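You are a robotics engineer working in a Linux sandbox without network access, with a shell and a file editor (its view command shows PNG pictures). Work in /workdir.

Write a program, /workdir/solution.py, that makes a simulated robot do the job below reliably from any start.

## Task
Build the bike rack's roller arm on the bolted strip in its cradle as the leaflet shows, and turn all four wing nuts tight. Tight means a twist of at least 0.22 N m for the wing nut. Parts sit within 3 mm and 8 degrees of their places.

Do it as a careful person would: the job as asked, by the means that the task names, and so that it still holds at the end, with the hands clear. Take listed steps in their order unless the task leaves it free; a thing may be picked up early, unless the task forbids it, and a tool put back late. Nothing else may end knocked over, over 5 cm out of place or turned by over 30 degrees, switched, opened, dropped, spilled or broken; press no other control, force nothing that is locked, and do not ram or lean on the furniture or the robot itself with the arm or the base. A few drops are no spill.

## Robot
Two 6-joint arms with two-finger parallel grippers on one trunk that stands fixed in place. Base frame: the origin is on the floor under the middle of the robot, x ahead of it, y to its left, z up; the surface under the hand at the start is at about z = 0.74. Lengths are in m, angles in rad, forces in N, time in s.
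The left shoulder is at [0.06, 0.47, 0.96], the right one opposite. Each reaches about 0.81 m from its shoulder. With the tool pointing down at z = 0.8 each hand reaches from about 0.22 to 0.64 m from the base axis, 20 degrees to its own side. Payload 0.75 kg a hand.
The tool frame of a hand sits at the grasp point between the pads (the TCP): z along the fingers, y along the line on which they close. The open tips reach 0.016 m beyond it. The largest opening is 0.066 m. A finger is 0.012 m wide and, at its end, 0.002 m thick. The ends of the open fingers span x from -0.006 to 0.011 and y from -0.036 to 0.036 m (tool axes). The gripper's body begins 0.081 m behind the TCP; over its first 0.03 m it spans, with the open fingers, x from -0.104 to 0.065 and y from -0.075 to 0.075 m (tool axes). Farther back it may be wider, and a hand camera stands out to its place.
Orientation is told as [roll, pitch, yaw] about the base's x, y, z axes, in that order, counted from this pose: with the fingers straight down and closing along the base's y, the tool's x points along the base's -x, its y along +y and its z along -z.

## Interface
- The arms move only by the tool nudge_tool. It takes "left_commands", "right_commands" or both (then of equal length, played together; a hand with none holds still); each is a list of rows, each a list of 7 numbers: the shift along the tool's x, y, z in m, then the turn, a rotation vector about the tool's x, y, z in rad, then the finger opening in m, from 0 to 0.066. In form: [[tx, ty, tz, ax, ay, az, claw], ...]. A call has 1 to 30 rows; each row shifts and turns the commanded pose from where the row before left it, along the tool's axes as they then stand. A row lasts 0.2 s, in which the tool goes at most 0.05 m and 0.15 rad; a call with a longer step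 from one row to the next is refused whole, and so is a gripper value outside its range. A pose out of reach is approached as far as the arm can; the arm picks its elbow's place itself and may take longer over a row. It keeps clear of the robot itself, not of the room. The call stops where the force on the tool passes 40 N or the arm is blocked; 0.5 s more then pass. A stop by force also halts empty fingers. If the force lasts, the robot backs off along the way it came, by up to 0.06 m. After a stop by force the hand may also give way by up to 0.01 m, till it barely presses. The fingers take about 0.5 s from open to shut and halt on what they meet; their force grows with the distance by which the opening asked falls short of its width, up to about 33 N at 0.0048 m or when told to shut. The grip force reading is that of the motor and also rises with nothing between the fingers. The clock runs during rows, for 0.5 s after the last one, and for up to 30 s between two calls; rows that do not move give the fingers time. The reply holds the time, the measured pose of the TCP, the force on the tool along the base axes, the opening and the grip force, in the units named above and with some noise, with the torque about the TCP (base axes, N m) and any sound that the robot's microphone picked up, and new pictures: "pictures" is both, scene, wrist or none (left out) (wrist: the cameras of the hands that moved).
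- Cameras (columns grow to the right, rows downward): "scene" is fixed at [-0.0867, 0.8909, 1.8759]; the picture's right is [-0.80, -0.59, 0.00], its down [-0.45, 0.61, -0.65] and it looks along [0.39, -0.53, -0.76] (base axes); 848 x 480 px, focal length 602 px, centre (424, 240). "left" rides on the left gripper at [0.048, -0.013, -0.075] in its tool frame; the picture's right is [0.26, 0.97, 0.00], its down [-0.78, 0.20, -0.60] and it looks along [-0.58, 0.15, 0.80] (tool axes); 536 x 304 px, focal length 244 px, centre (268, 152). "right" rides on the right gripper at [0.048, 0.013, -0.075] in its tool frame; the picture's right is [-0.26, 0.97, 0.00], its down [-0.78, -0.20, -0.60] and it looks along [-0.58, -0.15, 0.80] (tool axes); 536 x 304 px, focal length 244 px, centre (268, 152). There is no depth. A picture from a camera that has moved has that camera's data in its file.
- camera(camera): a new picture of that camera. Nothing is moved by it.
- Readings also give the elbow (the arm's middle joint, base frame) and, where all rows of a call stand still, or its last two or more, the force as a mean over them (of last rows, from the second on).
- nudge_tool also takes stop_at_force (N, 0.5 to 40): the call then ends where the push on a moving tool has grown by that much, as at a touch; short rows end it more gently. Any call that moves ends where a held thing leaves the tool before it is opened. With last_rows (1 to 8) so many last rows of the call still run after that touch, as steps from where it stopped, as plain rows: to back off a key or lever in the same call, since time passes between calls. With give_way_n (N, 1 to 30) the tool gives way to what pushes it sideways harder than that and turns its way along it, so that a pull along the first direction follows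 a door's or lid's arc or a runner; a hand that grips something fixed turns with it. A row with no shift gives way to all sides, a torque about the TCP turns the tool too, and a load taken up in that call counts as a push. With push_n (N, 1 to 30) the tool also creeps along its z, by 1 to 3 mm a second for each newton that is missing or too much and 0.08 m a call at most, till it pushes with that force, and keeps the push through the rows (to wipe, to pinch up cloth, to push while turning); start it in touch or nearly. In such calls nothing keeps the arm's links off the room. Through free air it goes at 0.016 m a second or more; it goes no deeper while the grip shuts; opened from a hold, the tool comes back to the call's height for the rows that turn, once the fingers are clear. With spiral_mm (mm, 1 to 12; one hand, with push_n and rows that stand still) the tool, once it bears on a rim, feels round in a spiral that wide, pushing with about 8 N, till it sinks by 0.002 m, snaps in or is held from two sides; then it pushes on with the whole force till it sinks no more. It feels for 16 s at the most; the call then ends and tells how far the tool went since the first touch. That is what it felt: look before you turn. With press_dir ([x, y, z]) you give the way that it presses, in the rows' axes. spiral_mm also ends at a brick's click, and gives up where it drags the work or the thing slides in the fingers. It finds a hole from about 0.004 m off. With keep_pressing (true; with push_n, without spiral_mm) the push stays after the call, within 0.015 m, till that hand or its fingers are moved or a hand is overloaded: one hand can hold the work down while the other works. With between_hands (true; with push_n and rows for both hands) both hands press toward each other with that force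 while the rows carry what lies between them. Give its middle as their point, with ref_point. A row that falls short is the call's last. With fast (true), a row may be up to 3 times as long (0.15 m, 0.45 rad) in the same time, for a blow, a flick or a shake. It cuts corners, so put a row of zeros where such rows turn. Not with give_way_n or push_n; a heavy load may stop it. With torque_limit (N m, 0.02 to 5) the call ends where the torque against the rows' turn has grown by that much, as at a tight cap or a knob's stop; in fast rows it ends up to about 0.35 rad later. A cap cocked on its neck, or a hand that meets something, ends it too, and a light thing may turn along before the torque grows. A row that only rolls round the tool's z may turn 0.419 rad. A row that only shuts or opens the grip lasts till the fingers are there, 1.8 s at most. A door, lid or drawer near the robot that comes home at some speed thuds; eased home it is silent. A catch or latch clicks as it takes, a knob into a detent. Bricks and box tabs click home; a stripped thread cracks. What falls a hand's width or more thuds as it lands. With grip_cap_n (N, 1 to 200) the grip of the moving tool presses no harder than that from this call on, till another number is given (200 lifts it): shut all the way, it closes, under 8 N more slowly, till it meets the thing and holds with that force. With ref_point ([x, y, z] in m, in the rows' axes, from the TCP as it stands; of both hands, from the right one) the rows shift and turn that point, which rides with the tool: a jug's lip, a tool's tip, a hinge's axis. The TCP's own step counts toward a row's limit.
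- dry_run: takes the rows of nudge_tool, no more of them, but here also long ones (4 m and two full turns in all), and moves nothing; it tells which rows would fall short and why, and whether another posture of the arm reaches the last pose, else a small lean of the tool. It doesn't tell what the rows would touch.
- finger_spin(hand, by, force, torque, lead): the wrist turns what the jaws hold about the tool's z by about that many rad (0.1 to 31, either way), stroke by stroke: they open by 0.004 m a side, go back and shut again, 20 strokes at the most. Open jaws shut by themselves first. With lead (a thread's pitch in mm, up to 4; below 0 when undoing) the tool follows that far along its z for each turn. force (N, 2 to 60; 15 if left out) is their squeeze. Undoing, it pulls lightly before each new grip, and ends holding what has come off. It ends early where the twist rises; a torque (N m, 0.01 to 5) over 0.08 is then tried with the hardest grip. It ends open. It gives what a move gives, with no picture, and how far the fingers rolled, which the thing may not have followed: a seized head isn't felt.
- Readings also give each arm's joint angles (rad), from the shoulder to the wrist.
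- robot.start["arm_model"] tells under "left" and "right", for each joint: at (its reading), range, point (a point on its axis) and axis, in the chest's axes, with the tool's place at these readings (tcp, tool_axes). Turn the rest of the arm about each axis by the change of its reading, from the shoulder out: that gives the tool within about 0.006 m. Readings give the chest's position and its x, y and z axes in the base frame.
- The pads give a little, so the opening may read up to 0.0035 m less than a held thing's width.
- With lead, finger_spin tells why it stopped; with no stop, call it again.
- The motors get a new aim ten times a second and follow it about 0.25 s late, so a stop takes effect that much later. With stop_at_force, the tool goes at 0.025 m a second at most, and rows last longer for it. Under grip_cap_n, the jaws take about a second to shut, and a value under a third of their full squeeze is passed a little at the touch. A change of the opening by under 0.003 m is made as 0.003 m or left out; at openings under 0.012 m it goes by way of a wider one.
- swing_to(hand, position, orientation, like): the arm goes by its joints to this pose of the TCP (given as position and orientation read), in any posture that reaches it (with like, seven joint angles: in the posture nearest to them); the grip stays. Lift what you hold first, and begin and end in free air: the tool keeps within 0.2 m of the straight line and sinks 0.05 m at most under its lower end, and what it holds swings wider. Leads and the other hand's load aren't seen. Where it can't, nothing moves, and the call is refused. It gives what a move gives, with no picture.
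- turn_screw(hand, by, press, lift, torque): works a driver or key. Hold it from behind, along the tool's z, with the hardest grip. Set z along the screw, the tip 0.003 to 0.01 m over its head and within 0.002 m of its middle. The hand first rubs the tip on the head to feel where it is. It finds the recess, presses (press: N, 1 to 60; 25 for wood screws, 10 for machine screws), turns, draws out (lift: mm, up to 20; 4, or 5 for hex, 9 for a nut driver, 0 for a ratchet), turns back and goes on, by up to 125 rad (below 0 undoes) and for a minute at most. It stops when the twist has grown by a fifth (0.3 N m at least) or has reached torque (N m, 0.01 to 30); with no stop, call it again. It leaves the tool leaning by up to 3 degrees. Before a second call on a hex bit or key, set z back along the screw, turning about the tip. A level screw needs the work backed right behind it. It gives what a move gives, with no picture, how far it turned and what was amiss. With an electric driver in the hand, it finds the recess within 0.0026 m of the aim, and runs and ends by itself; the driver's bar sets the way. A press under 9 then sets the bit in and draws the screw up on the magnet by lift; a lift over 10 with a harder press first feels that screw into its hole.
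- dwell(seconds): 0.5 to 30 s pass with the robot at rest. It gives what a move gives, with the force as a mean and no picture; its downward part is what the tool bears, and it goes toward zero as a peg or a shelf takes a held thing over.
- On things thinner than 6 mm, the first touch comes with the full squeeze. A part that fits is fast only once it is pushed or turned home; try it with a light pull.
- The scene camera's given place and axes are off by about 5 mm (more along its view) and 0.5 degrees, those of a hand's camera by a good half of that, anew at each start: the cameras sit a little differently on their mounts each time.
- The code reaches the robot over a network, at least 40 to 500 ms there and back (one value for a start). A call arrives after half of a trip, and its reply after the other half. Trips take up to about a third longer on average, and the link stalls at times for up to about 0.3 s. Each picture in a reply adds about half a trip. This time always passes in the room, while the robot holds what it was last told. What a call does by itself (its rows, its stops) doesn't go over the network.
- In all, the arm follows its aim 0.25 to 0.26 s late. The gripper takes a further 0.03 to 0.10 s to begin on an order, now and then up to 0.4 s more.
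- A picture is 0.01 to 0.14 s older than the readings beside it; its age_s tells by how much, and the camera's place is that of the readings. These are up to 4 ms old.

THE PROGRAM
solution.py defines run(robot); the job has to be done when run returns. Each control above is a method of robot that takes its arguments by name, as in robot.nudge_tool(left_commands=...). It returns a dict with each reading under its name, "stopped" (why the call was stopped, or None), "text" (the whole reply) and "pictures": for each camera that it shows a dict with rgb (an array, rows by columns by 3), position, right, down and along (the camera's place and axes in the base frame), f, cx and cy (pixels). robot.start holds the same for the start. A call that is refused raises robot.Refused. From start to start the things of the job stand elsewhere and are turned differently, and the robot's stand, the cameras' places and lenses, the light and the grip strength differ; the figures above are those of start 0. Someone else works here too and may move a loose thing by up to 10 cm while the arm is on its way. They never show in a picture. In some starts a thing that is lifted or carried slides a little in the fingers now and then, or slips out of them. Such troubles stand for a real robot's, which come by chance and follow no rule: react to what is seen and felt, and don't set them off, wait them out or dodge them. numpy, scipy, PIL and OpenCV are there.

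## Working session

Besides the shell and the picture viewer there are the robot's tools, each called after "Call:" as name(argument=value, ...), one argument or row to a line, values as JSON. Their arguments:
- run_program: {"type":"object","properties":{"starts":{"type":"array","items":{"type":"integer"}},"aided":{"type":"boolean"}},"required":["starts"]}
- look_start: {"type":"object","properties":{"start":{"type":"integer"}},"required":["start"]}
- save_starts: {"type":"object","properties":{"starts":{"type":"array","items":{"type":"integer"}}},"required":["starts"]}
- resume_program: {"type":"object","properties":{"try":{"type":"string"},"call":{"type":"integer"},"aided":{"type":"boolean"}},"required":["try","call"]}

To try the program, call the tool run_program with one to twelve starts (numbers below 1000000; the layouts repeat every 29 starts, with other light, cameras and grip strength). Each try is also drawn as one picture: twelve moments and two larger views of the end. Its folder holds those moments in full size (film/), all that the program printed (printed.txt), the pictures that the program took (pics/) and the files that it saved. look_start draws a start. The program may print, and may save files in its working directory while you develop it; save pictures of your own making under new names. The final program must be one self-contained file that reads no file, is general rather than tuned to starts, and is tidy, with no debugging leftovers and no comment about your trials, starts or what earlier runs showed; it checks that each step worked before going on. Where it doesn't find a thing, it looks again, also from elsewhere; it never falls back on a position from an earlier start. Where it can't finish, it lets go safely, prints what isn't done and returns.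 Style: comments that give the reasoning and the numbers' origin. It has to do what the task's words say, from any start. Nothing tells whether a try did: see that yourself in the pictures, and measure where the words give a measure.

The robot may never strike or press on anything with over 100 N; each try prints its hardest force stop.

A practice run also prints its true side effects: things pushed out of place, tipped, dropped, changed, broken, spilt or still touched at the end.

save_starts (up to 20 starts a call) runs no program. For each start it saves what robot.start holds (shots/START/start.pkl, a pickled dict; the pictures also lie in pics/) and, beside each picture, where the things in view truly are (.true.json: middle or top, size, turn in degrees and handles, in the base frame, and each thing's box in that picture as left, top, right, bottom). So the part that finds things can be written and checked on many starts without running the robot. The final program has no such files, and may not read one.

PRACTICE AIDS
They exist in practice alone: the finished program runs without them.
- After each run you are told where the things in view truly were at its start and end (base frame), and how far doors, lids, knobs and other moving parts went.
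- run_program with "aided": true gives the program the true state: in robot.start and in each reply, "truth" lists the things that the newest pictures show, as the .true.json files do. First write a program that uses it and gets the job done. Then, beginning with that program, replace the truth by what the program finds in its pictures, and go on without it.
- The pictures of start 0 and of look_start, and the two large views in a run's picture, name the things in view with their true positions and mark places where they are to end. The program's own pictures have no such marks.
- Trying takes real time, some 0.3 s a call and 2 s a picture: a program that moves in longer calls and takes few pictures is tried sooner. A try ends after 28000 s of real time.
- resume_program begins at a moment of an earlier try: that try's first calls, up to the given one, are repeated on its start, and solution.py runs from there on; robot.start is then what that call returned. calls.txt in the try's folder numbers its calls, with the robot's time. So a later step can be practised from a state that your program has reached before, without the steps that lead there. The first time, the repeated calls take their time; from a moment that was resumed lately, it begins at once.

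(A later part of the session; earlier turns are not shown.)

```bash
cd /workdir && cat src/11_work.py
```

```text
# ---------------------------------------------------------------- taking parts and setting them on bolts

SUPPLY = {WASHER: 4, ROLLER: 2, SHORT: 2, PULLEY: 1, LONG: 1, NUT: 4}
APPROACH = 0.045        # the last look at a part is from this far short of the grasp


def upright(pose):
    """The pose turned about its own place until its z is plumb, with the same end up."""
    return Pose(pose.p, axes(np.sign(pose.z[2] + 1e-9) * UP, pose.R[:, 1]) if abs(pose.R[2, 1]) < 0.9 else axes(UP, np.cross(UP, pose.R[:, 0])))


def yaw_of(pose):
    return np.arctan2(pose.R[1, 0], pose.R[0, 0])


class Fitter:
    """The steps with single parts. Each one looks before it acts and checks afterward."""

    def __init__(self, world):
        self.world = world
        self.cradle_lost = False

    def make_way(self, arm):
        for other in self.world.arms:
            if other is not arm:
                self.world.park(other)

    def tour(self, arm, sights, distance):
        """Views of points, each with the hand's facing and tilt. Those that the arm can't take safely are left out."""
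        world, views = self.world, []
        self.make_way(arm)
        for point, facing, tilt in sights:
            pose = look_pose(arm, point, facing, distance, tilt, lowest=0.82)
            if pose and world.clearance(arm, pose[None], OPEN)[0] > 0.02:
                arm.opening = OPEN
                world.go(arm, pose)
                views.append(look(arm))
        return views

    def settle(self, part):
        """Takes out what a fit adds to a part that plainly stands or lies on the table or a board."""
        pose = part.pose
        if abs(pose.z[2]) > 0.99:
            pose = upright(pose)
        elif abs(pose.z[2]) < 0.1:
            pose = Pose(pose.p, axes(pose.z * [1, 1, 0], pose.R[:, 1]))
        skin = pose.out(part.kind.skin)
        under = (skin[:, 2] - self.world.floor(skin)).min()
        part.pose = pose.shifted(-under * UP) if under < 0.0025 else pose
        return part

    def find(self, kind, views, middle, reach):
        """Adds the parts of a kind that these views show and that aren't known yet."""
        world = self.world
        if views:
            world.bench.adjust(views, (4, 2), (CRADLE, LEFT_BOARD, RIGHT_BOARD), arms=False, moved=())
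            wanted = dict.fromkeys(SUPPLY, 0) | {kind: self.missing(kind)}
            world.loose += map(self.settle, Search(world, views).parts(wanted, middle, reach, world.loose))

    def missing(self, kind):
        return SUPPLY[kind] - sum(part.kind is kind for part in self.world.loose + sum(self.world.stacks, []))

    def seek_near(self, kind, point):
        """Looks round a place where a part was last seen."""
        arm = min(self.world.arms, key=lambda arm: norm(arm.shoulder - point))
        sights = [(np.r_[point[:2] + (x, y), 0.755], facing, 0) for x, y, facing in
                  ((-0.07, 0, 0), (0.05, 0, 0), (0, 0.05, -1.2 * arm.sign), (0, -0.05, 0.9 * arm.sign))]
        self.find(kind, self.tour(arm, sights, 0.25), point, (0.15, 0.15))

    def seek_everywhere(self, kind, round_number=1):
        """Looks all over the table; each round does so with the hand turned otherwise."""
        middle = self.world.cradle.pose.p
        for arm in self.world.arms:
            if self.missing(kind):
                sights = [(middle + (x, arm.sign * y, 0.755), -0.6 * arm.sign * ((k + round_number) % 3), 0) for k, y in enumerate((0.56, 0.44, 0.32, 0.2, 0.06))
                          for x in (-0.17, -0.06, 0.06, 0.17)[::1 - 2 * (k % 2)]]
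                self.find(kind, self.tour(arm, sights, 0.25), middle + (0, 0.33 * arm.sign, 0), (0.27, 0.36))

    def find_strip(self, pose, other):
        """Finds a strip within 0.14 m of its last pose, apart from the other strip: in a map of the pale wood, then by its edges."""
        last, other = (np.r_[known.p[:2], yaw_of(known)] for known in (pose, other))
        views = [view for arm in self.world.arms for view in self.tour(
            arm, [(pose.p + (x, arm.sign * y, 0), facing * arm.sign, 0.1) for x, y, facing in ((-0.03, 0.3, 0), (0.03, 0.24, -1.2), (0, 0.07, 0))], 0.3)]
        pale = mosaic(views, View.pale, pose.p[2] + STRIP[2] / 2) * (beyond(last, STRIP) < 0.14) * (beyond(other, STRIP) > 0.005)
        x, y, yaw = best_rectangle(pale, STRIP, last[2] + np.arange(-0.6, 0.61, 0.015))
        fit = Fit(Body(STRIP_SHAPE, Pose((x, y, pose.p[2]), about(2, yaw))), views,
                  [slide(0.005, np.eye(3)), twist(0.02, np.eye(3))], sum(self.world.stacks, []))
        dbg("strip found", share=fit.share, count=fit.count, was=pose, now=fit.pose)
        if fit.share < 0.35:
            raise Trouble("a strip is not to be seen")
        return fit.pose

    def find_cradle(self):
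        world = self.world
        last = world.bolted.pose.shifted(((BUILT_TOP if world.strip_on else STRIP_TOP) - STRIP[2] / 2) * UP)
        found = self.find_strip(last, Pose() if world.strip_on else world.top_strip.pose)
        world.move_cradle(found.p - last.p, yaw_of(found) - yaw_of(last), last.p)
        self.cradle_lost = False

    def recognise(self, part, view):
        """Fits a loose part to a close view. Tells whether it is there."""
        kind, search = part.kind, Search(self.world, [view])
        others = [other for other in self.world.loose if other is not part and norm(other.pose.p - part.pose.p) < 0.1]
        unsure = [slide(0.003), slide(0.0007, [UP]), twist(0.12), twist(0.06, np.eye(3)[:2])]
        fits = [Fit(part, [view], unsure, others)]
        if kind is NUT or search.judge(kind, fits[0], [view]) < 0.5:        # it may lie otherwise than was thought
            rival = Search(self.world, [view] + part.views).part_at(kind, part.pose.p, others)
            fits += [Fit(rival, [view], unsure, others)] if rival else []
        # Steel mirrors the table at some angles; from this close, a good outline is proof enough.
        scores = [max(search.judge(kind, fit, [view]), fit.share - 0.2) - 0.03 * k for k, fit in enumerate(fits)]
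        dbg("recognise", kind.name, scores=scores, shares=[fit.share for fit in fits], was=part.pose, now=[fit.pose for fit in fits])
        if max(scores) > 0.3:
            part.pose, part.views = fits[np.argmax(scores)].pose, [view] + part.views[:3]
            self.settle(part)
        return max(scores) > 0.3

    def check(self, part, view):
        """Whether a loose part is still there; if not, it is sought nearby."""
        if self.recognise(part, view):
            return True
        self.world.loose.remove(part)
        self.seek_near(part.kind, part.pose.p)
        return False

    def take(self, move):
        """Picks a part up. Tells False if it turned out to lie otherwise, so that a new plan is needed."""
        world, part, arm, hands = self.world, move.part, move.arm, Hands(move.arm)
        planned, opening = part.pose @ move.grasp, opening_for(move.width)
        approach = backed(planned, APPROACH)
        self.make_way(arm)
        hands.grip(OPEN if world.clearance(arm, approach[None], OPEN)[0] > 0.008 else opening)
        world.go(arm, approach)
        if not self.check(part, look(arm)):
            return False
        tool = world.on_floor(part.pose @ move.grasp, opening)[0]
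        if norm(tool.p - planned.p) > 0.005 or norm(turn_vector(tool.R @ planned.R.T)) > 0.2:
            part.failures += 0.1
            return False
        part.failures += 1
        hands.grip(opening)
        hands.creep([tool], tool.z)
        if world.on_floor(tool.shifted(-0.0015 * UP), opening)[1] > 0:      # the arm's height is unsure by that much
            hands.touch_down()
        off = tool.into(arm.pose.p)
        dbg("at grasp", off=off, tool=tool)
        if norm(off) > 0.005:
            hands.line([approach])
            raise Trouble(f"the fingers met something on their way to a {part.kind.name}")
        hands.grip(0)
        dbg("closed", width=arm.width, expected=move.width)
        # The pads give by up to 3.5 mm; an eight-sided part is 3 mm wider over its corners.
        if not -0.0075 < arm.width - move.width < 0.004 or arm.width < EMPTY:
            hands.grip(opening)
            hands.line([approach])
            raise Trouble(f"the fingers closed to {arm.width:.4f} m on a {part.kind.name}")
        world.loose.remove(part)
        held = arm.pose.inv() @ part.pose
        arm.held = Part(part.kind, Pose(held.p * [1, 0, 1] + move.grasp.inv().p * [0, 1, 0], move.grasp.R.T))
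        arm.held.failures, arm.held.stops = part.failures - 1, part.stops
        hands.shift(0.012 * UP, 0.006)
        hands.shift(0.03 * UP)
        return True

    def fit_held(self, arm, view, size=1.0):
        """Finds how the part sits in the fingers, and tells whether it shows there. They centre it and square it
        to their faces; it may slide and swivel between them."""
        held, tool = arm.held, view.tool
        body, (x, y, z) = Body(held.shape, tool @ held.pose), tool.R.T
        unsure = [slide(0.003 * size, [x, z]), slide(0.0004, [y]), twist(0.13 * size, [y]), twist(0.03, [x, z])]
        if held.kind in STRIP_ENDS.values():      # both hands keep it level, but it may roll between the fingers
            x, y, z = body.pose.R.T
            unsure = [slide(0.003 * size, [y, z]), slide(0.0015 * size, [x]), twist(0.1 * size, [y]), twist(0.015, [x, z])]
        if held.kind.sides < 12:
            unsure.append(twist(0.15 * size, [body.pose.z]))
        fit = Fit(body, [view], unsure)
        dbg("held", held.kind.name, share=fit.share, count=fit.count, was=held.pose, now=tool.inv() @ fit.pose)
        if fit.share > 0.35:
            held.pose = tool.inv() @ fit.pose
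        return fit.share > 0.35 or (size < 2.5 and self.fit_held(arm, view, 2.5))

    def see_held(self, arm, size=1.0):
        view = look(arm)
        if not self.fit_held(arm, view, size):
            raise Trouble(f"the {arm.held.kind.name} does not sit in the fingers as it should")
        return view

    def hiding(self, view):
        """What may stand between the camera and a bolt."""
        held = view.arm.held
        return sum(self.world.stacks, []) + ([Body(held.shape, view.tool @ held.pose)] if held else [])

    def fit_site(self, index, view, guess, size):
        """Fits a bolt and the strip round it to a view, close to a guess."""
        unsure = [slide(size), slide(size, [UP]), twist(6 * size, np.eye(3)[:2]), twist(10 * size)]
        return Fit(Body(BOLT_SITES[self.world.strip_on][index], guess), [view], unsure, self.hiding(view))

    def fit_bolt(self, index, view):
        """How surely (up to 1) a view shows a bolt within 12 mm of where it is thought to be, and the pose of its top.
        The strip's long edges fit anywhere along it, so the bolt's end is sought first, on its own."""
        guess = self.world.bolt(index)

        def fit_end(pose, size):
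            fit = Fit(Body(BOLT_ENDS[self.world.strip_on], pose), [view], [slide(size), slide(0.3 * size, [UP])], self.hiding(view), 200, 2)
            # The thread and the holes have edges too, but the flat end is of a more even shade.
            uneven = ramp(sample(view.light, view.project(fit.pose.out(BOLT_FACE))).std(), 0.04, 0.3)
            return fit.share * min(fit.count / 45, 1) * (1 - 0.35 * uneven), fit.pose

        steps = np.linspace(-0.012, 0.012, 7)
        ends = sorted((fit_end(guess.shifted([x, y, 0]), 0.0017) for x in steps for y in steps), key=lambda end: -end[0])
        sites = [self.fit_site(index, view, Pose((*pose.p[:2], guess.p[2]), guess.R), 0.0012) for pose in [guess] + [end[1] for end in ends[:4]]]
        scores = np.array([0.7 * fit_end(site.pose, 0.0002)[0] + 0.3 * site.share for site in sites])
        # The arm's errors explain 2 mm; a place farther off needs better proof.
        best = np.argmax(scores - 0.15 * ramp(norm([site.pose.p - guess.p for site in sites]), 0.002, 0.005))
        dbg("bolt", index, score=scores[best], share=sites[best].share, count=sites[best].count, was=guess, now=sites[best].pose)
        return scores[best], sites[best].pose

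    def see_bolt(self, index, view):
        score, bolt = self.fit_bolt(index, view)
        if score > 0.55:
            self.world.note_bolt(index, bolt.p)
        return bolt if score > (0.3 if norm(bolt.p - self.world.bolt(index).p) < 0.004 else 0.45) else None

    def bolt_in_sight(self, arm, tool, index):
        """How well the upper end of a bolt shows from a tool pose, past the fingers and what they hold."""
        world = self.world
        carried = [world.top_strip] * (arm.held.kind in STRIP_ENDS.values())
        if arm.room(tool) < -0.03 or world.clearance(arm, tool[None], arm.width, arm.held, carried)[0] < 0.005:
            return -NO_WAY
        camera = tool @ arm.true_mount()
        points = (world.bolt(index).p - np.linspace(0, 0.02, 5)[:, None, None] * UP + 0.005 * CORNERS[::2] * [1, 1, 0]).reshape(-1, 3)
        local = camera.into(points)
        seen = (np.abs(local[:, :2]) < local[:, 2:] * [1.0, 0.58]).all(1)
        for body in (Body(arm.held.shape, tool @ arm.held.pose), Body(fingers_shape(round(arm.width, 3)), tool)):
            seen &= ~body.hides(camera.p, points)
        return seen.mean() - norm(local[0])

    def thread(self, hands, indices, tool_axes):
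        """Brings the hole under each hand over its bolt and presses it on. Gives the bolts' poses as the hands see them,
        and how far the part has gone on."""
        world, arms = self.world, hands.arms
        bolts = [world.bolt(index) for index in indices]
        # As it begins to sink, the arm drifts ahead by a millimetre or so. The aim allows for that, and more after a miss.
        leads = np.tile([-0.0006, 0, 0], (len(arms), 1))

        def over(height, shifts=0 * leads):
            """The tools' poses with the part upright, its underside this high over the bolt's tip."""
            return [upright(Pose(bolt.p + shift + (BOLT_TIP - BOLT_TOP + height + arm.held.kind.length / 2) * UP, turned @ arm.held.pose.R))
                    @ arm.held.pose.inv() for arm, bolt, turned, shift in zip(arms, bolts, tool_axes, shifts)]

        def measure():
            """How far the part's underside is below the tips (0 if it is beside one or askew), and each hole's offset."""
            for arm in arms:
                self.see_held(arm)
            holes = [arm.pose @ arm.held.pose for arm in arms]
            offs = np.array([hole.p - bolt.p for hole, bolt in zip(holes, bolts)])
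            square = norm(offs[:, :2]).max() < 0.005 and max(angle_between(hole.z, UP) for hole in holes) < 0.25
            depth = BOLT_TIP - BOLT_TOP + arms[0].held.kind.length / 2 - offs[:, 2].max()
            dbg("pressed", arms[0].held.kind.name, depth=depth, off=offs, tilt=[angle_between(hole.z, UP) for hole in holes])
            return depth * square, offs * [1, 1, 0]

        sides = np.array([far * heading(angle) for far in (0.03, 0.042) for angle in np.arange(12) * np.pi / 6])
        used, unseen = 2 * norm(sides), 0
        for attempt in range(7):
            # Right over the bolt, the part hides its end, so the first look is from one side; each time from another.
            side = sides[np.argmax([min(self.bolt_in_sight(arm, tool.shifted(side), index)
                                        for arm, tool, index in zip(arms, over(0.016), indices)) for side in sides] - used)]
            used += 0.25 * (norm(sides - side) < 0.02)
            aside = [tool.shifted(side) for tool in over(0.018)]
            if len(arms) == 1:
                world.go(arms[0], aside[0])
            else:
                hands.line(aside, 0.015)
            seen = [self.see_bolt(index, self.see_held(arm)) for arm, index in zip(arms, indices)]
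            if not all(seen):
                unseen += 1
                self.cradle_lost = unseen > 2
                if self.cradle_lost:
                    raise Trouble("a bolt is not to be seen where it was")
                continue
            bolts = seen
            hands.line(over(0.018), 0.012)
            hands.creep(over(0.008), -UP)
            fits = [self.fit_site(index, self.see_held(arm, 0.4), bolt, 0.0006) for arm, index, bolt in zip(arms, indices, bolts)]
            dbg("second", share=[fit.share for fit in fits], off=[fit.pose.p - bolt.p for fit, bolt in zip(fits, bolts)])
            bolts = [fit.pose if fit.share > 0.5 else bolt for fit, bolt in zip(fits, bolts)]
            hands.creep(over(0.003), -UP)
            dbg("before", off=[(arm.pose @ arm.held.pose).p - bolt.p for arm, bolt in zip(arms, bolts)])
            # A part that misses stops within 2 mm of the tip's height; a nut that fits, 5 to 8 mm under it. In between,
            # the hole's rim is on the tip's flank, and a further push takes it on. Pushed hard, a nut spins out of the fingers.
            push, least, most = (0.013, 0.0045, 0.0095) if arms[0].held.kind is NUT else (0.015, 0.0055, 0.03)
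            hands.press(push, over(0.003, leads))
            depth, offs = measure()
            if 0.002 < depth < least:
                hands.press(push - 0.009, [pose.shifted(-0.5 * off) for pose, off in zip(hands.poses, offs)])
                depth, offs = measure()
            if least < depth < most:
                return bolts, depth
            leads = np.clip(leads - 0.2 * offs, -0.002, 0.002)
            hands.shift(0.028 * UP, 0.008)
        raise Trouble(f"the {arms[0].held.kind.name} does not go onto its bolt")

    def set_on(self, arm, index):
        """Threads the held part on a bolt, lowers it and lets go."""
        world, held, hands, kind = self.world, arm.held, Hands(arm), arm.held.kind
        ends = [held.pose] + [held.pose @ Pose(R=about(0, np.pi))] * (kind is not NUT)
        settings = [Planner(world, kind, index).setting(arm, end.inv()) for end in ends]
        end = np.argmin([setting[0] for setting in settings])
        cost, tool_axes, lowest = settings[end]
        if cost == NO_WAY:
            raise Trouble(f"the {kind.name} sits in the fingers so that it can't be set on its bolt")
        held.pose = ends[end]
        (bolt,), depth = self.thread(hands, [index], [tool_axes])
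        if BOLT_TIP - depth > lowest + 0.003 and kind is not NUT:
            short = hands.lower(BOLT_TIP - depth - lowest - 0.001)
            dbg("lowered", off=short)
        turned = arm.pose.R @ held.pose.R
        hands.grip(opening_for(kind.width))
        arm.held = None
        self.rise(arm, bolt.p[2] + (0.026 if kind is NUT else 0.018))
        hands.grip(OPEN)
        if not self.is_seated(kind, index, look(arm), bolt, [turned]) and not self.seek_on_bolt(kind, index):
            raise Trouble(f"the {kind.name} is not to be seen on its bolt")

    def rise(self, arm, height):
        """Straight up, until the fingertips are at this height."""
        for _ in range(3):
            rise = height - arm.pose.out(hand_points(arm, arm.width)[0])[:, 2].min()
            if rise > 0.003:
                Hands(arm).shift(rise * UP, 0.015)

    def is_seated(self, kind, index, view, bolt, turns):
        """Whether a view shows such a part, turned in one of these ways, as the next one on a bolt. If so, it is noted."""
        world = self.world
        place = bolt.p + (world.seat(index, kind) + kind.length / 2 - BOLT_TOP) * UP
        # A nut sits loosely on the thread's start until it is turned, and may lean.
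        unsure = [slide(0.001), slide(0.002, [UP]), twist(0.15), twist(0.1 if kind is NUT else 0.02, np.eye(3)[:2])]
        fits = [Fit(Part(kind, upright(Pose(place, turned))), [view], unsure, world.stacks[index] + [world.bolted]) for turned in turns]
        fit = max(fits, key=lambda fit: fit.share)
        dbg("seat", kind.name, share=fit.share, count=fit.count, was=Pose(place, fit.pose.R), now=fit.pose)
        seated = (nut_score(fit, [view]) > 0.52 if kind is NUT else fit.share > 0.4) and abs(fit.pose.p[2] - place[2]) < 0.004
        if seated:
            world.stacks[index].append(Part(kind, Pose(place, fit.pose.R)))
        return seated

    def seek_on_bolt(self, kind, index):
        """Looks from other sides whether such a part is the next one on a bolt."""
        bolt = self.world.bolt(index)
        arm = min(self.world.arms, key=lambda arm: norm(arm.shoulder - bolt.p))
        point = np.r_[bolt.p[:2], self.world.seat(index, kind) + kind.length / 2]
        turns = about(2, np.arange(0, 2 * np.pi / kind.sides, 0.3))
        views = self.tour(arm, [(point, facing * arm.sign, 0.15) for facing in (0, -1.2)], 0.17)
        return any(self.is_seated(kind, index, view, self.see_bolt(index, view) or bolt, turns) for view in views)

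    def put_down(self, arm, stop):
        """Lays the held part on the table, and looks how it has come to lie."""
        world, held, hands = self.world, arm.held, Hands(arm)
        kind, opening = held.kind, opening_for(arm.width + 0.002)
        tool = stop @ held.pose.inv()
        world.go(arm, tool.shifted(0.03 * UP))
        # A pinched nut may have swivelled beyond telling. No harm: the soft arm feels the table.
        self.fit_held(arm, look(arm))
        # The tool keeps its planned axes and sinks until the part or a fingertip is on the table.
        tool = world.on_floor(resting(kind, stop.p * [1, 1, 0] + TABLE * UP, tool.R @ held.pose.R) @ held.pose.inv(), opening)[0]
        hands.creep([tool.shifted(0.004 * UP)], -UP)
        hands.press(0.005)
        pose = arm.pose @ held.pose
        hands.grip(opening)
        arm.held = None
        if kind is NUT and pose.z[2] > 0.72:
            pose = upright(Pose(pose.out([0, 0, -0.011]) + 0.011 * UP, pose.R))
        part = Part(kind, resting(kind, pose.p * [1, 1, 0] + TABLE * UP, pose.R))
        part.failures, part.stops = held.failures, held.stops + 1
        world.loose.append(part)
        hands.line([backed(arm.pose, APPROACH).shifted(0.005 * UP)], 0.015)
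        hands.grip(OPEN)
        self.check(part, look(arm))

    def empty(self, arm):
        """Lays what a hand holds on the free table. Tells whether it held anything."""
        held = arm.held
        if held and arm.width > EMPTY and arm.opening == 0:
            self.rise(arm, max(arm.pose.p[2], TABLE + 0.04))
            stop = any_stop(self.world, arm, held.kind, held.pose.inv())
            if stop is None:
                raise Trouble(f"there is no free place for the {held.kind.name}")
            held.failures += 0.5
            self.put_down(arm, stop)
            return True
        arm.held = None
        if arm.opening == 0:
            Hands(arm).grip(opening_for(arm.width))
        self.rise(arm, arm.pose.p[2] + 0.01)
        return False

    def recover(self, arm, kind, index):
        """After trouble, empties the hand and finds out where the part is now."""
        last = arm.pose.p
        if not self.empty(arm) and self.missing(kind):
            if norm((last - self.world.bolt(index).p)[:2]) > 0.03 or not self.seek_on_bolt(kind, index):
                self.seek_near(kind, last)

    def bring(self, kind, index):
        """Gets a part of this kind onto a bolt."""
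        world, count, arm = self.world, len(self.world.stacks[index]), None
        searches = 0
        for attempt in range(20):
            try:
                if arm:
                    self.recover(arm, kind, index)
                if self.cradle_lost:
                    self.find_cradle()
                if len(world.stacks[index]) > count:
                    return
                arm, move = None, Planner(world, kind, index).plan([part for part in world.loose if part.kind is kind])
                if move.part is None:
                    searches += 1
                    if searches > 3:
                        break
                    world.loose = [part for part in world.loose if part.kind is not kind]
                    self.seek_everywhere(kind, searches)
                    continue
                dbg("move", kind.name, index, move.arm.side, cost=move.cost, at=move.part.pose, stop=move.stop, tool=move.part.pose @ move.grasp)
                arm = move.arm
                if self.take(move):
                    if move.stop:
                        self.put_down(arm, move.stop)
                    else:
                        self.set_on(arm, index)
                        return
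                arm = None
            except Trouble as trouble:
                print(f"Trying again: {trouble}.")
                dbg("trouble", str(trouble))
        raise Trouble(f"no {kind.name} could be brought onto bolt {index + 1}")
```

```bash
cd /workdir && cat src/12_strip.py src/13_nuts.py src/14_run.py exp/log.py exp/common.py exp/full.py; cat d.py off.py
```

```text
# ---------------------------------------------------------------- the top strip

STRIP_OPENING = STRIP[0] + 0.018


def strip_end(strip, index):
    return strip @ Pose((0, BOLT_Y[index], 0))


def strip_grasp(world, arm, index, places, limit):
    """The best hold on one end of the top strip at all these places, and on the bolts: its cost, and the tool's pose in that
    end's axes. The fingers close across the width, near the hole. They may lean along the strip; leaning across it,
    they hold it by two edges, which friction allows."""
    inward, along, across, flip = (np.ravel(a) for a in np.meshgrid(
        (-0.014, 0.004, 0.024, 0.045, 0.07, 0.1), np.radians(np.arange(-50, 51, 10)), np.radians(np.arange(-15, 16, 5)), (-1, 1)))
    turned = about(1, across) @ about(0, along) @ about(2, flip * np.pi / 2) @ TOOL_DOWN
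    grasps = Pose(np.outer(inward, (0, -arm.sign, 0)) - apply(turned, [PAD_X, 0, 0.008]), turned)
    lying = [strip_end(place, index) @ grasps for place in places]
    built = world.bolt(index).shifted((BUILT_TOP - STRIP[2] / 2 - BOLT_TOP) * UP) @ grasps
    # The camera should look steeply down at the hole, and have it well inside its picture.
    camera = grasps @ arm.mount
    hole = camera.inv().p
    cost = (np.maximum(reach_cost(arm, lying[0], 0.01), reach_cost(arm, lying[-1], 0.14)) + reach_cost(arm, built, 0.05)
            + 0.5 * along ** 2 + 12 * across ** 2 + 6 * np.abs(inward - 0.01) + np.where(arm.room(backed(lying[0], APPROACH)) > 0, 0, NO_WAY)
            + 3 * np.maximum(angle_between(camera.p, UP) - 0.5, 0) + 5 * np.maximum(np.abs(hole[:, 1] / hole[:, 2]) - 0.45, 0))
    best = (limit, None)
    for k in np.argsort(cost):
        if cost[k] >= best[0]:
            break
        gap = 0.01
        for poses in (lying[-1][k].shifted(np.arange(0, 0.15, 0.02)[:, None] * UP), backed(lying[0][k], [0.02, APPROACH]),
                      lying[0][k].toward(lying[-1][k], np.linspace(0, 1, 6)), built[k].shifted(np.arange(0, 0.05, 0.02)[:, None] * UP)):
            if gap > 0.003:
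                gap = min(gap, world.clearance(arm, poses, STRIP_OPENING, but=[world.top_strip]).min())
        if gap > 0.003 and cost[k] + 150 * (0.01 - gap) < best[0]:
            best = (cost[k] + 150 * (0.01 - gap), grasps[k])
    return best if best[1] else (NO_WAY, None)


def plan_strip(world):
    """For both hands in their order: the arm, its end and its grasp; and the place at which the second hand takes hold.
    Where the strip lies far out and to one side, the nearer hand first slides it over its rest toward the other."""
    here, best = world.top_strip.pose, (NO_WAY, None, None)
    first, second = sorted(zip(world.arms, STRIP_ENDS), key=lambda own: norm(own[0].shoulder - strip_end(here, own[1]).p))
    skin = STRIP_SHAPE.solids[0].skin(0.008)
    # The rest's blocks are 0.135 m from its middle and 0.044 m wide, so they still carry the strip after these moves.
    places = [(0, here)] + [(0.5 + 3 * slide, here.shifted([-0.005, -first[0].sign * slide, 0]).turned(-share * turn_vector(here.R)[2] * UP))
                            for slide in (0, 0.03, 0.06, 0.09, 0.12) for share in (0, 1)]
    for cost, place in places:
        if place is here or min(body.gap(place.out(skin), 0.01).min() for body in world.bodies([world.top_strip, world.rest])) > 0.004:
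            far, far_grasp = strip_grasp(world, *second, [place], best[0] - cost - 0.2)
            near, near_grasp = strip_grasp(world, *first, [here, place], best[0] - cost - far) if far_grasp else (NO_WAY, None)
            if near_grasp:
                best = (cost + far + near, [(*first, near_grasp), (*second, far_grasp)], place)
    if best[1] is None:
        raise Trouble("the hands can't reach both ends of the top strip")
    dbg("strip plan", cost=best[0], was=here, now=best[2], turned=[np.r_[1e3 * g.p[1], np.degrees(Rotation.from_matrix(g.R @ TOOL_DOWN).as_euler("zxy"))] for _, _, g in best[1]])
    return best[1:]


class StripFitter(Fitter):
    """The top strip goes over all four bolts at once, so it takes both hands."""

    homes = {}          # the poses from which the hands lifted it

    def take_end(self, arm, index, grasp):
        """Closes a hand on its end of the top strip."""
        world, hands = self.world, Hands(arm)
        end = Part(STRIP_ENDS[index], strip_end(world.top_strip.pose, index))
        hands.grip(OPEN)
        world.go(arm, backed(end.pose @ grasp, APPROACH))
        fit = Fit(end, [look(arm)], [slide(0.005), slide(0.001, [UP]), twist(0.015)], sum(world.stacks, []))
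        dbg("strip end", share=fit.share, count=fit.count, was=end.pose, now=fit.pose)
        if fit.share < 0.4:
            raise Trouble("the top strip is not where it was")
        tool = fit.pose @ grasp
        hands.grip(STRIP_OPENING)
        hands.creep([tool], tool.z)
        hands.grip(0)
        dbg("closed", width=arm.width, off=tool.into(arm.pose.p))
        if not -0.005 < arm.width - STRIP[0] < 0.004:
            raise Trouble(f"the fingers closed to {arm.width:.4f} m on the top strip")
        arm.held = Part(end.kind, arm.pose.inv() @ fit.pose)

    def take_strip(self):
        world = self.world
        self.homes = {}
        holds, place = plan_strip(world)
        for arm, index, grasp in holds:
            self.take_end(arm, index, grasp)
            if place is not world.top_strip.pose:
                Hands(arm).line([strip_end(place, index).shifted(0.002 * UP) @ grasp], 0.008)
                world.top_strip.pose = place
        hands = Hands(*world.arms)
        self.homes = dict(zip(world.arms, hands.poses))
        hands.shift(0.02 * UP, 0.008)
        hands.shift((BOLT_TIP + STRIP[2] / 2 - place.p[2]) * UP, 0.015)

    def release_strip(self, arms):
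        """Opens these hands and lifts them clear."""
        for arm in arms:
            arm.held = None
        Hands(*arms).grip(STRIP_OPENING)
        for arm in arms:
            self.rise(arm, max(arm.pose.p[2] + 0.02, self.world.top_strip.pose.p[2] + 0.04))
            Hands(arm).grip(OPEN)

    def lay_back(self):
        """After trouble, puts the top strip back on its rest with the hands that still have it."""
        world = self.world
        homes = {arm: home for arm, home in self.homes.items() if arm.held and arm.width > EMPTY}
        for arm in world.arms:
            if arm not in homes:
                self.release_strip([arm])
        if homes:
            hands, homes = Hands(*homes), list(homes.values())
            if norm((hands.poses[0].p - homes[0].p)[:2]) > 0.02:
                lift = BOLT_TIP + STRIP[2] - world.top_strip.pose.p[2]
                hands.shift((homes[0].p[2] + lift - hands.poses[0].p[2]) * UP, 0.008)
                hands.line([home.shifted(lift * UP) for home in homes], 0.015)
            hands.line([home.shifted(0.012 * UP) for home in homes], 0.015)
            hands.lower(0.014)
            self.release_strip(hands.arms)

    def set_strip(self):
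        """Takes the top strip from its rest and lowers it over the bolts."""
        world, hands = self.world, Hands(*self.world.arms)
        for attempt in range(5):
            try:
                if attempt:
                    self.lay_back()
                    world.top_strip.pose = self.find_strip(world.top_strip.pose, world.bolted.pose)
                if self.cradle_lost:
                    self.find_cradle()
                self.take_strip()
                bolts, depth = self.thread(hands, list(STRIP_ENDS), [world.bolted.pose.R @ arm.held.pose.R.T for arm in world.arms])
                short = hands.lower(BOLT_TIP - depth - BUILT_TOP + STRIP[2])
                dbg("lowered", off=short)
                if short.max() > 0.008:
                    raise Trouble("the top strip jams on the bolts")
                break
            except Trouble as trouble:
                print(f"Trying again: {trouble}.")
                dbg("trouble", str(trouble))
        else:
            raise Trouble("the top strip could not be set on the bolts")
        world.top_strip.pose = world.bolted.pose.shifted((BUILT_TOP - STRIP[2] / 2) * UP)
        world.strip_on = True
        self.release_strip(world.arms)
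        for arm, index, bolt in zip(world.arms, STRIP_ENDS, bolts):
            self.check_strip(arm, index, bolt)

    def check_strip(self, arm, index, bolt):
        """The top strip is down if its end shows at the right height, with the bolt standing out of it."""
        def is_down(view):
            fit = self.fit_site(index, view, bolt, 0.002)
            dbg("strip down", share=fit.share, was=bolt, now=fit.pose)
            return fit.share > 0.35 and fit.pose.p[2] < bolt.p[2] + 0.0045

        if not is_down(look(arm)) and not any(map(is_down, self.tour(arm, [(bolt.p, facing * arm.sign, 0.15) for facing in (0, -1.2)], 0.15))):
            raise Trouble("the top strip does not lie on the spacers")


# ---------------------------------------------------------------- turning the wing nuts

# The fingers stand to both sides of the hub like a fork, and push the wings round with their edges. Nothing is
# squeezed, so the hand may lean and be off the bolt's axis by some millimetres.
FORK = 0.027
NARROW_FORK = 0.02      # under load, a wing's tip could slip past the wide one
SLACK = 0.9             # from its middle position, the fork turns this far before it meets the wings
PITCH = 0.00125
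LIFT = 0.028            # this far back, the fingertips are clear of the wings
# The torque reading includes up to 0.1 N m of the wrist's friction, so this leaves about twice the 0.22 N m asked for.
TIGHT = 0.55
NUT_FOOT = np.array([0, 0, -NUT.length / 2])


def fork_axis(world, index):
    """The arm that reaches a nut with the least lean, and the direction of its fingers."""
    point = world.bolt(index).p + 0.02 * UP
    for lean in np.arange(0, 0.7, 0.02):
        for arm in sorted(world.arms, key=lambda arm: norm(arm.shoulder - point)):
            z = turn(lean * np.cross(unit((point - arm.shoulder) * [1, 1, 0]), UP)) @ -UP
            if joint_room((arm.motors_for(backed(Pose(point, axes(z, [0, 1, 0])), [0, LIFT]))) * [1, 1, 1, 1, 1, 0]).min() > 0.02:
                return arm, z
    raise Trouble("a bolt is out of reach")


def fork_pose(arm, nut, z):
    """The tool's pose astride a nut, with the wrist wound back as far as it goes."""
    # The lower fingertip stays 3 mm over the nut's foot, and the tool's axis meets the nut's half way up the wings.
    tips = max(0.006, 0.003 + 0.018 * norm(z[:2]))
    place = nut.pose.out(NUT_FOOT) + 0.013 * UP + ((0.013 - tips) / -z[2] - 0.016) * z
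    tools = Pose(place, axes(z, np.outer([1, -1], np.cross(z, nut.pose.R[:, 1]))))
    spin = arm.motors_for(tools)[:, 5]
    return tools[np.where(spin > JOINT_LOW[5], spin, np.inf).argmin()]


def spin_rows(arm, angle, step):
    count = int(abs(angle) / step) + 1
    return [[0, 0, 0, 0, 0, angle / count, arm.opening]] * count


class NutFitter(StripFitter):
    def see_nut(self, index, views):
        """Finds how the nut on a bolt is turned and where it is, and tells how surely. Its height takes two views to tell."""
        world, nut, best = self.world, self.world.stacks[index][-1], 0
        start = upright(nut.pose)
        # Sought widely, the wings also fit the strip's edges; so such a fit needs a higher score.
        for size, yaws, least in ((0.0015, [0], 0.45), (0.0015, np.arange(1, 9) * np.pi / 9, 0.5), (0.005, np.arange(9) * np.pi / 9, 0.62)):
            unsure = [slide(size), slide(0.002 if len(views) > 1 else 0.0003, [UP]), twist(0.2),
                      twist(0.12 if nut.turns < 1 else 0.03, np.eye(3)[:2])]
            fit = max((Fit(Part(NUT, start.turned(yaw * UP)), views, unsure, [world.bolted]) for yaw in yaws), key=lambda fit: fit.share)
            score = nut_score(fit, views)
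            dbg("nut", index, len(views), share=fit.share, score=score, was=start, now=fit.pose, height=fit.pose.out(NUT_FOOT)[2] - BUILT_TOP, turns=nut.turns)
            if score > max(least, best + 0.04):
                best, nut.pose = score, fit.pose
            if best > 0.6:
                world.note_bolt(index, nut.pose.out(NUT_FOOT))
                break
        return best

    def astride(self, arm, z, index):
        """Sets the fork on a nut, with one look before the wrist winds back and one after."""
        hands, nut = Hands(arm), self.world.stacks[index][-1]

        def wind_back():
            angle = arm.motors_for(fork_pose(arm, nut, z))[5] - arm.q[5]
            if abs(angle) > 0.2:
                arm.send(spin_rows(arm, angle, 0.4))

        above = backed(fork_pose(arm, nut, z), LIFT)
        if norm(above.p - arm.pose.p) > 0.008 or angle_between(z, arm.pose.z) > 0.1:
            self.world.go(arm, above.turned(2.4 * z))
        if arm.opening != FORK:
            hands.grip(FORK)
        views = [look(arm)]
        self.see_nut(index, views)
        wind_back()
        if self.see_nut(index, views + [look(arm)]) < (0.5 if nut.turns < 2 else 0.45):
            raise Trouble("the wing nut is not to be seen on its bolt")
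        wind_back()
        tool = fork_pose(arm, nut, z)
        hands.line([backed(tool, 0.008)], 0.01)
        hands.line([tool], 0.004)
        dbg("astride", off=tool.into(arm.pose.p), spin=arm.q[5])

    def stroke(self, arm, nut, slowly):
        """Turns the fork to the wrist's end. Tells whether the nut held it up before."""
        start = arm.q[5]
        rows = spin_rows(arm, JOINT_HIGH[5] - start, 0.05 if slowly else 0.4)
        stopped = arm.send(rows, may_stop=True, torque_limit=0.15)
        dbg("stroke", spin=[start, arm.q[5]], torque=arm.motor_torques()[5], stopped=(stopped or "")[:20])
        angle = max(arm.q[5] - start - SLACK, 0)
        nut.turns += angle / (2 * np.pi)
        nut.pose = nut.pose.turned(-angle * UP).shifted(-angle / (2 * np.pi) * PITCH * UP)
        return bool(stopped)

    def pull_tight(self, arm, nut):
        """Turns on in steps that can't overshoot: a seated nut takes up to 6 N m per rad. Tells whether the torque was reached."""
        start = arm.q[5]
        for _ in range(50):
            missing = TIGHT + arm.motor_torques()[5]
            dbg("pull", spin=100 * arm.q[5], torque=TIGHT - missing, width=arm.width)
            if missing < 0 or arm.q[5] > JOINT_HIGH[5] + 0.08:
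                break
            arm.send(spin_rows(arm, (missing + 0.1) / 6, 0.4) + arm.still(2), may_stop=True)
        nut.pose = nut.pose.turned(-max(arm.q[5] - start - 0.15, 0) * UP)
        return missing < 0

    def tighten(self, index):
        """Runs the nut on a bolt down, half a turn to a stroke, and pulls it tight."""
        nut, (arm, z) = self.world.stacks[index][-1], fork_axis(self.world, index)
        hands = Hands(arm)
        self.make_way(arm)
        for _ in range(30):
            self.astride(arm, z, index)
            gap = nut.pose.out(NUT_FOOT)[2] - BUILT_TOP
            # The nut is down after six turns. A stop takes effect 0.25 s late, so the last two are slow.
            low = nut.turns > 4 or gap < 0.002
            if low:
                hands.grip(NARROW_FORK)
            held_up = self.stroke(arm, nut, low)
            # A nut that binds more than 4.5 mm over the strip is cocked on the thread, and is turned back a little.
            cocked = held_up and gap > 0.0045
            tight = held_up and not cocked and self.pull_tight(arm, nut)
            arm.opening = FORK
            back = min(2 * SLACK + 0.5 if cocked else 0.6, arm.q[5] - JOINT_LOW[5])
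            arm.send(spin_rows(arm, -back, 0.25), may_stop=True)
            hands.line([backed(arm.pose, LIFT)], 0.012)
            if tight:
                return
        raise Trouble("the wing nut does not run down")

    def fasten(self, index):
        """Sees to it that a bolt has its nut, and that this is tight."""
        world, stack = self.world, self.world.stacks[index]
        for attempt in range(4):
            if stack[-1].kind is not NUT:
                self.bring(NUT, index)
            try:
                return self.tighten(index)
            except Trouble as trouble:
                print(f"Trying again: {trouble}.")
                dbg("trouble", str(trouble))
                self.rise(fork_axis(world, index)[0], BOLT_TIP + 0.03)
                # Only a nut that has not taken the thread yet can have fallen off.
                if stack[-1].turns < 2:
                    turns = stack.pop().turns
                    if self.seek_on_bolt(NUT, index):
                        stack[-1].turns = turns
                    else:
                        self.seek_near(NUT, world.bolt(index).p)
                elif attempt:
                    self.find_cradle()
        raise Trouble(f"the wing nut on bolt {index + 1} could not be tightened")


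# ---------------------------------------------------------------- the job

def prepare(arms):
    """Surveys the table, from other viewpoints if need be, and notes the loose parts."""
    for offset in (0, 0.03, 0.06):
        try:
            world, views = survey(arms, offset)
            break
        except Trouble as trouble:
            print(f"Looking again: {trouble}.")
    else:
        raise Trouble("the cradle, the peg boards and the leaflet could not all be found")
    fitter = NutFitter(world)
    world.loose = [fitter.settle(part) for part in Search(world, views).parts(SUPPLY, world.cradle.pose.p, (0.3, 0.63))]
    return fitter


def let_go(fitter):
    """Puts down whatever the hands still hold, and takes them out of the way."""
    world = fitter.world
    if any(arm.held and arm.held.kind in STRIP_ENDS.values() for arm in world.arms):
        fitter.lay_back()
    for arm in world.arms:
        fitter.empty(arm)
        world.park(arm)


def run(robot):
    steps = [(f"{kind.name} on bolt {index + 1}", NutFitter.bring, (kind, index)) for kind, index in sum(STACKING, [])]
    steps.append(("top strip on the bolts", NutFitter.set_strip, ()))
    steps += [(f"wing nut tight on bolt {index + 1}", NutFitter.fasten, (index,)) for index in (0, 3, 1, 2)]
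    # Tightening one nut may draw the strip down from under another, so the first three are tried once more.
    steps += [(f"second check of the wing nut on bolt {index + 1}", NutFitter.fasten, (index,)) for index in (1, 3, 0)]
    fitter = None
    try:
        fitter = prepare([Arm(robot, side) for side in ("left", "right")])
        while steps:
            name, step, arguments = steps[0]
            dbg("state", fitter.world, name)
            step(fitter, *arguments)
            steps.pop(0)
        print("The roller arm is built and its four wing nuts are tight.")
    except (Trouble, robot.Refused) as trouble:
        print(f"Giving up: {trouble}. Not done: {', '.join(step[0] for step in steps)}.")
    try:
        if fitter:
            let_go(fitter)
    except (Trouble, robot.Refused) as trouble:
        print(f"The hands could not be taken clear: {trouble}.")


import pickle, time, traceback, sys
np.set_printoptions(precision=4, suppress=True, linewidth=200)
LOG = []; DBG = []; STATES = []
def plain(v):
    if isinstance(v, Pose): return ('pose', v.p.copy(), v.R.copy())
    if isinstance(v, (list, tuple)): return [plain(x) for x in v]
    return v
def dbg(tag, *a, **k):
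    if tag == 'state': return STATES.append((len(LOG) - 1, a[1:], state_of(a[0])))
    DBG.append((len(LOG) - 1, tag, plain(a), {n: plain(v) for n, v in k.items()}))
class Logged:
    def __init__(s, robot):
        s.r = robot; s.start = robot.start; s.Refused = robot.Refused; s.log = LOG; LOG.append(('start', {}, robot.start))
    def __getattr__(s, name):
        def call(**kw):
            r = getattr(s.r, name)(**kw); s.log.append((name, kw, r)); return r
        return call
    def dump(s):
        pickle.dump(s.log, open('log.pkl', 'wb')); pickle.dump((DBG, STATES), open('dbg.pkl', 'wb'))
_run = globals().get('run')
def run(robot):
    robot = Logged(robot)
    try: main(robot)
    except Exception as e: print("EXC", repr(e)[:150], [(f.name, f.lineno) for f in traceback.extract_tb(e.__traceback__)][3:])
    finally: robot.dump()
_print = print
def print(*a):
    t = ' '.join(map(str, a)); _print(t.replace('Trying again: ', '').replace('a move was stopped: stopped in ', '')[:260 if t.startswith('EXC') else 70])
NAMED = {k.name: k for k in GRASPS}
def state_of(w):
    P = lambda p: (p.kind.name, p.pose.p, p.pose.R, p.failures, p.turns, p.stops)
    return dict(cradle=(w.cradle.pose.p, w.cradle.pose.R), places=w.bench.places.copy(), bleed=w.bench.bleed.copy(), errors=[a.error.copy() for a in w.arms], loose=[P(p) for p in w.loose],
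                stacks=[[P(p) for p in s] for s in w.stacks], top=(w.top_strip.pose.p, w.top_strip.pose.R), leaflet=(w.others[1].pose.p, w.others[1].pose.R),
                strip_on=w.strip_on, opening=[a.opening for a in w.arms], mounts=[(a.mount.p, a.mount.R) for a in w.arms],
                held=[P(a.held) if a.held and hasattr(a.held, 'kind') else None for a in w.arms])
def world_of(S, arms):
    def P(t):
        p = Part(NAMED[t[0]], Pose(t[1], t[2])); p.failures = t[3]; p.turns, p.stops = t[4:] if len(t) > 4 else (0, 0); return p
    for a, e, o, m, h in zip(arms, S['errors'], S['opening'], S['mounts'], S['held']): a.error = e; a.opening = o; a.mount = Pose(*m); a.held = P(h) if h else None
    B = Bench(arms); B.ends = True; B.places = S['places']; B.bleed = S['bleed']; w = World(arms, B)
    w.loose = [P(t) for t in S['loose']]; w.stacks = [[P(t) for t in s] for s in S['stacks']]
    w.top_strip.pose = Pose(*S['top']); w.others.append(Body(LEAFLET_SHAPE, Pose(*S['leaflet']))); w.strip_on = S['strip_on']
    if 'cradle' in S: w.cradle.pose = w.bolted.pose = Pose(*S['cradle'])
    return w
def restore(robot, run, call):
    """call: index in that run's own log"""
    S = [s for c, _, s in pickle.load(open('/workdir/runs/%s/dbg.pkl' % run, 'rb'))[1] if c == call or call < 0][-1]
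    st = pickle.load(open('/workdir/shots/%s/start.pkl' % run.split('_start')[1], 'rb'))
    now = robot.start; robot.start = st
    arms = [Arm(robot, s) for s in ('left', 'right')]; robot.start = now
    for a in arms: a.read(now)
    return world_of(S, arms)
def mm(v): return np.round(np.array(v) * 1e3, 1)
def main(robot): _run(robot)
# d.py run [tags,] [from] [to]
import pickle,sys,glob,numpy as np
from scipy.spatial.transform import Rotation as Ro
np.set_printoptions(precision=1,suppress=True,linewidth=220)
d=sorted(glob.glob('/workdir/runs/%s*'%sys.argv[1]))[0]; D,S=pickle.load(open(d+'/dbg.pkl','rb'))
tags=sys.argv[2].split(',') if len(sys.argv)>2 and sys.argv[2]!='all' else None
lo=int(sys.argv[3]) if len(sys.argv)>3 else 0; hi=int(sys.argv[4]) if len(sys.argv)>4 else 1e9
isp=lambda v:isinstance(v,(tuple,list)) and len(v)==3 and isinstance(v[0],str) and v[0]=='pose'
A=lambda v,f='%.1f':'['+' '.join(f%x for x in np.ravel(v))+']'
def f(n,v,k):
    if isp(v):
        if n=='now' and 'was' in k: w=k['was']; return A((v[1]-w[1])*1e3)+A(np.degrees(Ro.from_matrix(v[2]@w[2].T).as_rotvec()),'%.0f')
        return A(v[1],'%.3f')+'t%.0f'%np.degrees(np.arccos(np.clip(v[2][2,2],-1,1)))
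    if isinstance(v,list): return ' '.join(f(n,x,k) for x in v)
    if v is None or isinstance(v,(str,bool)): return str(v)
    if n in('across','ahead','off','depth','gone','asked','width','expected','height'): return A(np.array(v)*1e3)
    return A(v,'%.2f') if np.ndim(v) else '%.2f'%v if isinstance(v,float) else str(v)
for c,t,a,k in D:
    if (tags is None or t in tags) and lo<=c<=hi: print(c,t,*[f('',x,{}) for x in a],*[n+'='+f(n,v,k) for n,v in k.items() if n!='was'])
if tags==['state']: print([(c,t) for c,t,_ in S])
# offline harness: rebuilds arms and views from a log
import pickle,glob,time
for f in sorted(glob.glob('/workdir/src/*.py')): exec(compile(open(f).read(),f,'exec'))
from dev import tile
np.set_printoptions(precision=4,suppress=True,linewidth=190)
class Fake: pass
def replay(d):
    L=pickle.load(open(d+'/log.pkl','rb')); r=Fake(); r.start=L[0][2]
    arms=[Arm(r,s) for s in('left','right')]; V=[]; T={}
    for i,(n,kw,rep) in enumerate(L):
        if 'left_position' in rep:
            for a in arms: a.read(rep)
        for t in rep.get('truth',[]): T[(t['name'],tuple(t['centre']))]=t
        for a in arms:
            if i and a.side in rep.get('pictures',{}):
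                v=View(a,rep['pictures'][a.side]); v.call=i; v.truth=rep.get('truth'); V.append(v)
    return L,arms,V,list(T.values())
def wire(im,v,P,col=(255,0,255),s=1,closed=True):
    if (v.camera.into(P)[:,2]<.01).any(): return
    cv2.polylines(im,[np.round(((v.project(P)+.5)*s-.5)*16).astype(np.int32)],closed,col,1,cv2.LINE_AA,4)
def dots(im,uv,col=(255,0,255),s=1):
    for u in uv: cv2.circle(im,tuple(np.round((u+.5)*s-.5).astype(int)),0,col,-1)
def load(d,state):
    """views of a resumed run, with the calibration of an earlier one"""
    S=pickle.load(open(state+'/state.pkl','rb')); L=pickle.load(open(d+'/log.pkl','rb'))
    r=Fake(); r.start=pickle.load(open('/workdir/shots/%d/start.pkl'%(int(state.split('_start')[1])),'rb'))
    arms=[Arm(r,s) for s in('left','right')]; V=[]
    for a,e in zip(arms,S['errors']): a.error=e
    for i,(n,kw,rep) in enumerate(L):
        if 'left_position' in rep:
            for a in arms: a.read(rep)
        for a in arms:
            if i and a.side in rep.get('pictures',{}):
                v=View(a,rep['pictures'][a.side]); v.call=i; v.truth=rep.get('truth'); V.append(v)
    B=Bench(arms); B.ends=True; B.places=S['places']; B.bleed=S['bleed']
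    return arms,B,Pose(*S['G']),V
def show(v,bodies,at,half=40,s=4,cols=((255,0,255),(0,255,0),(0,255,255))):
    c=np.round(v.project(at)).astype(int); M=np.float32([[s,0,-(c[0]-half)*s+(s-1)/2],[0,s,-(c[1]-half)*s+(s-1)/2]])
    im=cv2.warpAffine(np.ascontiguousarray(v.rgb),M,(2*half*s,2*half*s),flags=cv2.INTER_CUBIC)
    for k,b in enumerate(bodies):
        uv=v.project(b.pose.out(b.shape.points[b.shape.contour(b.pose.into(v.camera.p))]))
        for u in uv[sample(v.free,uv)>.5]: cv2.circle(im,tuple(np.round(M@[*u,1]).astype(int)),1 if s>3 else 0,cols[k%len(cols)],-1)
    return np.ascontiguousarray(im[::-1,::-1])
def mm(v): return np.round(np.array(v)*1e3,1)
KINDS={'nylon washer':WASHER,'rack roller':ROLLER,'short spacer':SHORT,'long spacer':LONG,'rope pulley':PULLEY,'wing nut':NUT}
def survey_dir(s): return glob.glob('/workdir/runs/01[789]_start%d'%s)[0]
def cal(s,pics=True):
    """calibrated survey of layout s: arms, bench, views, truth (centres in my frame)"""
    d=survey_dir(s); S=pickle.load(open(d+'/state.pkl','rb')); c='/workdir/cache/%d.pkl'%s
    import os
    if not os.path.exists(c):
        L,arms,V,T=replay(d); B=Bench(arms); B.ends=True; B.places=S['places']; B.bleed=S['bleed']
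        for a,e in zip(arms,S['errors']): a.error=e
        for v in V: v.update()
        B.adjust(V,(3,2),arms=False,moved=())
        for a in arms: a.robot=None; a.reply=None
        G=Pose(*S['G'])
        for t in T: t['true']=t['centre']; t['centre']=G.out(t['centre'])
        os.makedirs('/workdir/cache',exist_ok=True)
        pickle.dump(dict(T=T,views=[(v.arm.side,v.width,v.q,v.play,v.rgb,v.f,v.centre) for v in V],start={k:v for k,v in L[0][2].items()}),open(c,'wb'))
    C=pickle.load(open(c,'rb')); r=Fake(); r.start=C['start']; arms=[Arm(r,x) for x in('left','right')]
    for a,e in zip(arms,S['errors']): a.error=e; a.q=a.motors_for(Pose((0.27,0.47*a.sign,1.05),TOOL_DOWN))
    B=Bench(arms); B.ends=True; B.places=S['places']; B.bleed=S['bleed']; V=[]
    for side,w,q,play,rgb,f,c in C['views'] if pics else ():
        a=arms[side=='right']; cam=a.forward(q)@a.mount; a.width=w
        v=View(a,dict(position=cam.p,along=cam.z,down=cam.R[:,1],rgb=rgb,f=f,cx=c[0]+.5,cy=c[1]+.5)); v.play=play; v.update(); V.append(v)
    return arms,B,V,C['T']
exec(open('/workdir/exp/common.py').read().replace('def mm','def _mm'))
def dbg(*a,**k): pass
class Run:
    """a logged run: .at(call) sets the arms' readings; .view(call); .world(call)"""
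    def __init__(s,name):
        s.d=sorted(glob.glob('/workdir/runs/%s*'%name))[0]; s.L=pickle.load(open(s.d+'/log.pkl','rb')); s.D,s.S=pickle.load(open(s.d+'/dbg.pkl','rb'))
        r=Fake(); r.start=s.L[0][2]
        if 'left' not in r.start.get('pictures',{}) or 'arm_model' not in r.start: r.start=pickle.load(open('/workdir/shots/%s/start.pkl'%s.d.split('_start')[1],'rb'))
        s.arms=[Arm(r,x) for x in('left','right')]
        if s.S: s.world(s.S[0][0])
    def world(s,call): s.W=world_of([st for c,_,st in s.S if c<=call][-1],s.arms); s.at(call); return s.W
    def at(s,c):
        for a in s.arms: a.read(s.L[c][2])
        return [a for a in s.arms if a.side+'_commands' in s.L[c][1]]
    def view(s,c,side=None):
        s.at(c); P=s.L[c][2]['pictures']; side=side or [k for k in P if k!='scene'][0]; v=View(s.arms[side=='right'],P[side]); v.truth=s.L[c][2].get('truth'); v.call=c; return v
    def get(s,tag,lo=0,hi=1e9): return [(c,a,{n:unplain(v) for n,v in k.items()}) for c,t,a,k in s.D if t==tag and lo<=c<=hi]
    def trace(s,lo,hi,ref):
        for c in range(lo,hi+1):
            for a in s.at(c): print(c,a.side[0],mm(a.pose.p-ref),'F',a.force,'T',a.torque,'w',mm(a.width),len(s.L[c][1][a.side+'_commands']),s.L[c][2]['stopped'] or '')
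def unplain(v):
    if isinstance(v,(tuple,list)) and len(v)==3 and isinstance(v[0],str) and v[0]=='pose': return Pose(v[1],v[2])
    return [unplain(x) for x in v] if isinstance(v,list) else v
```

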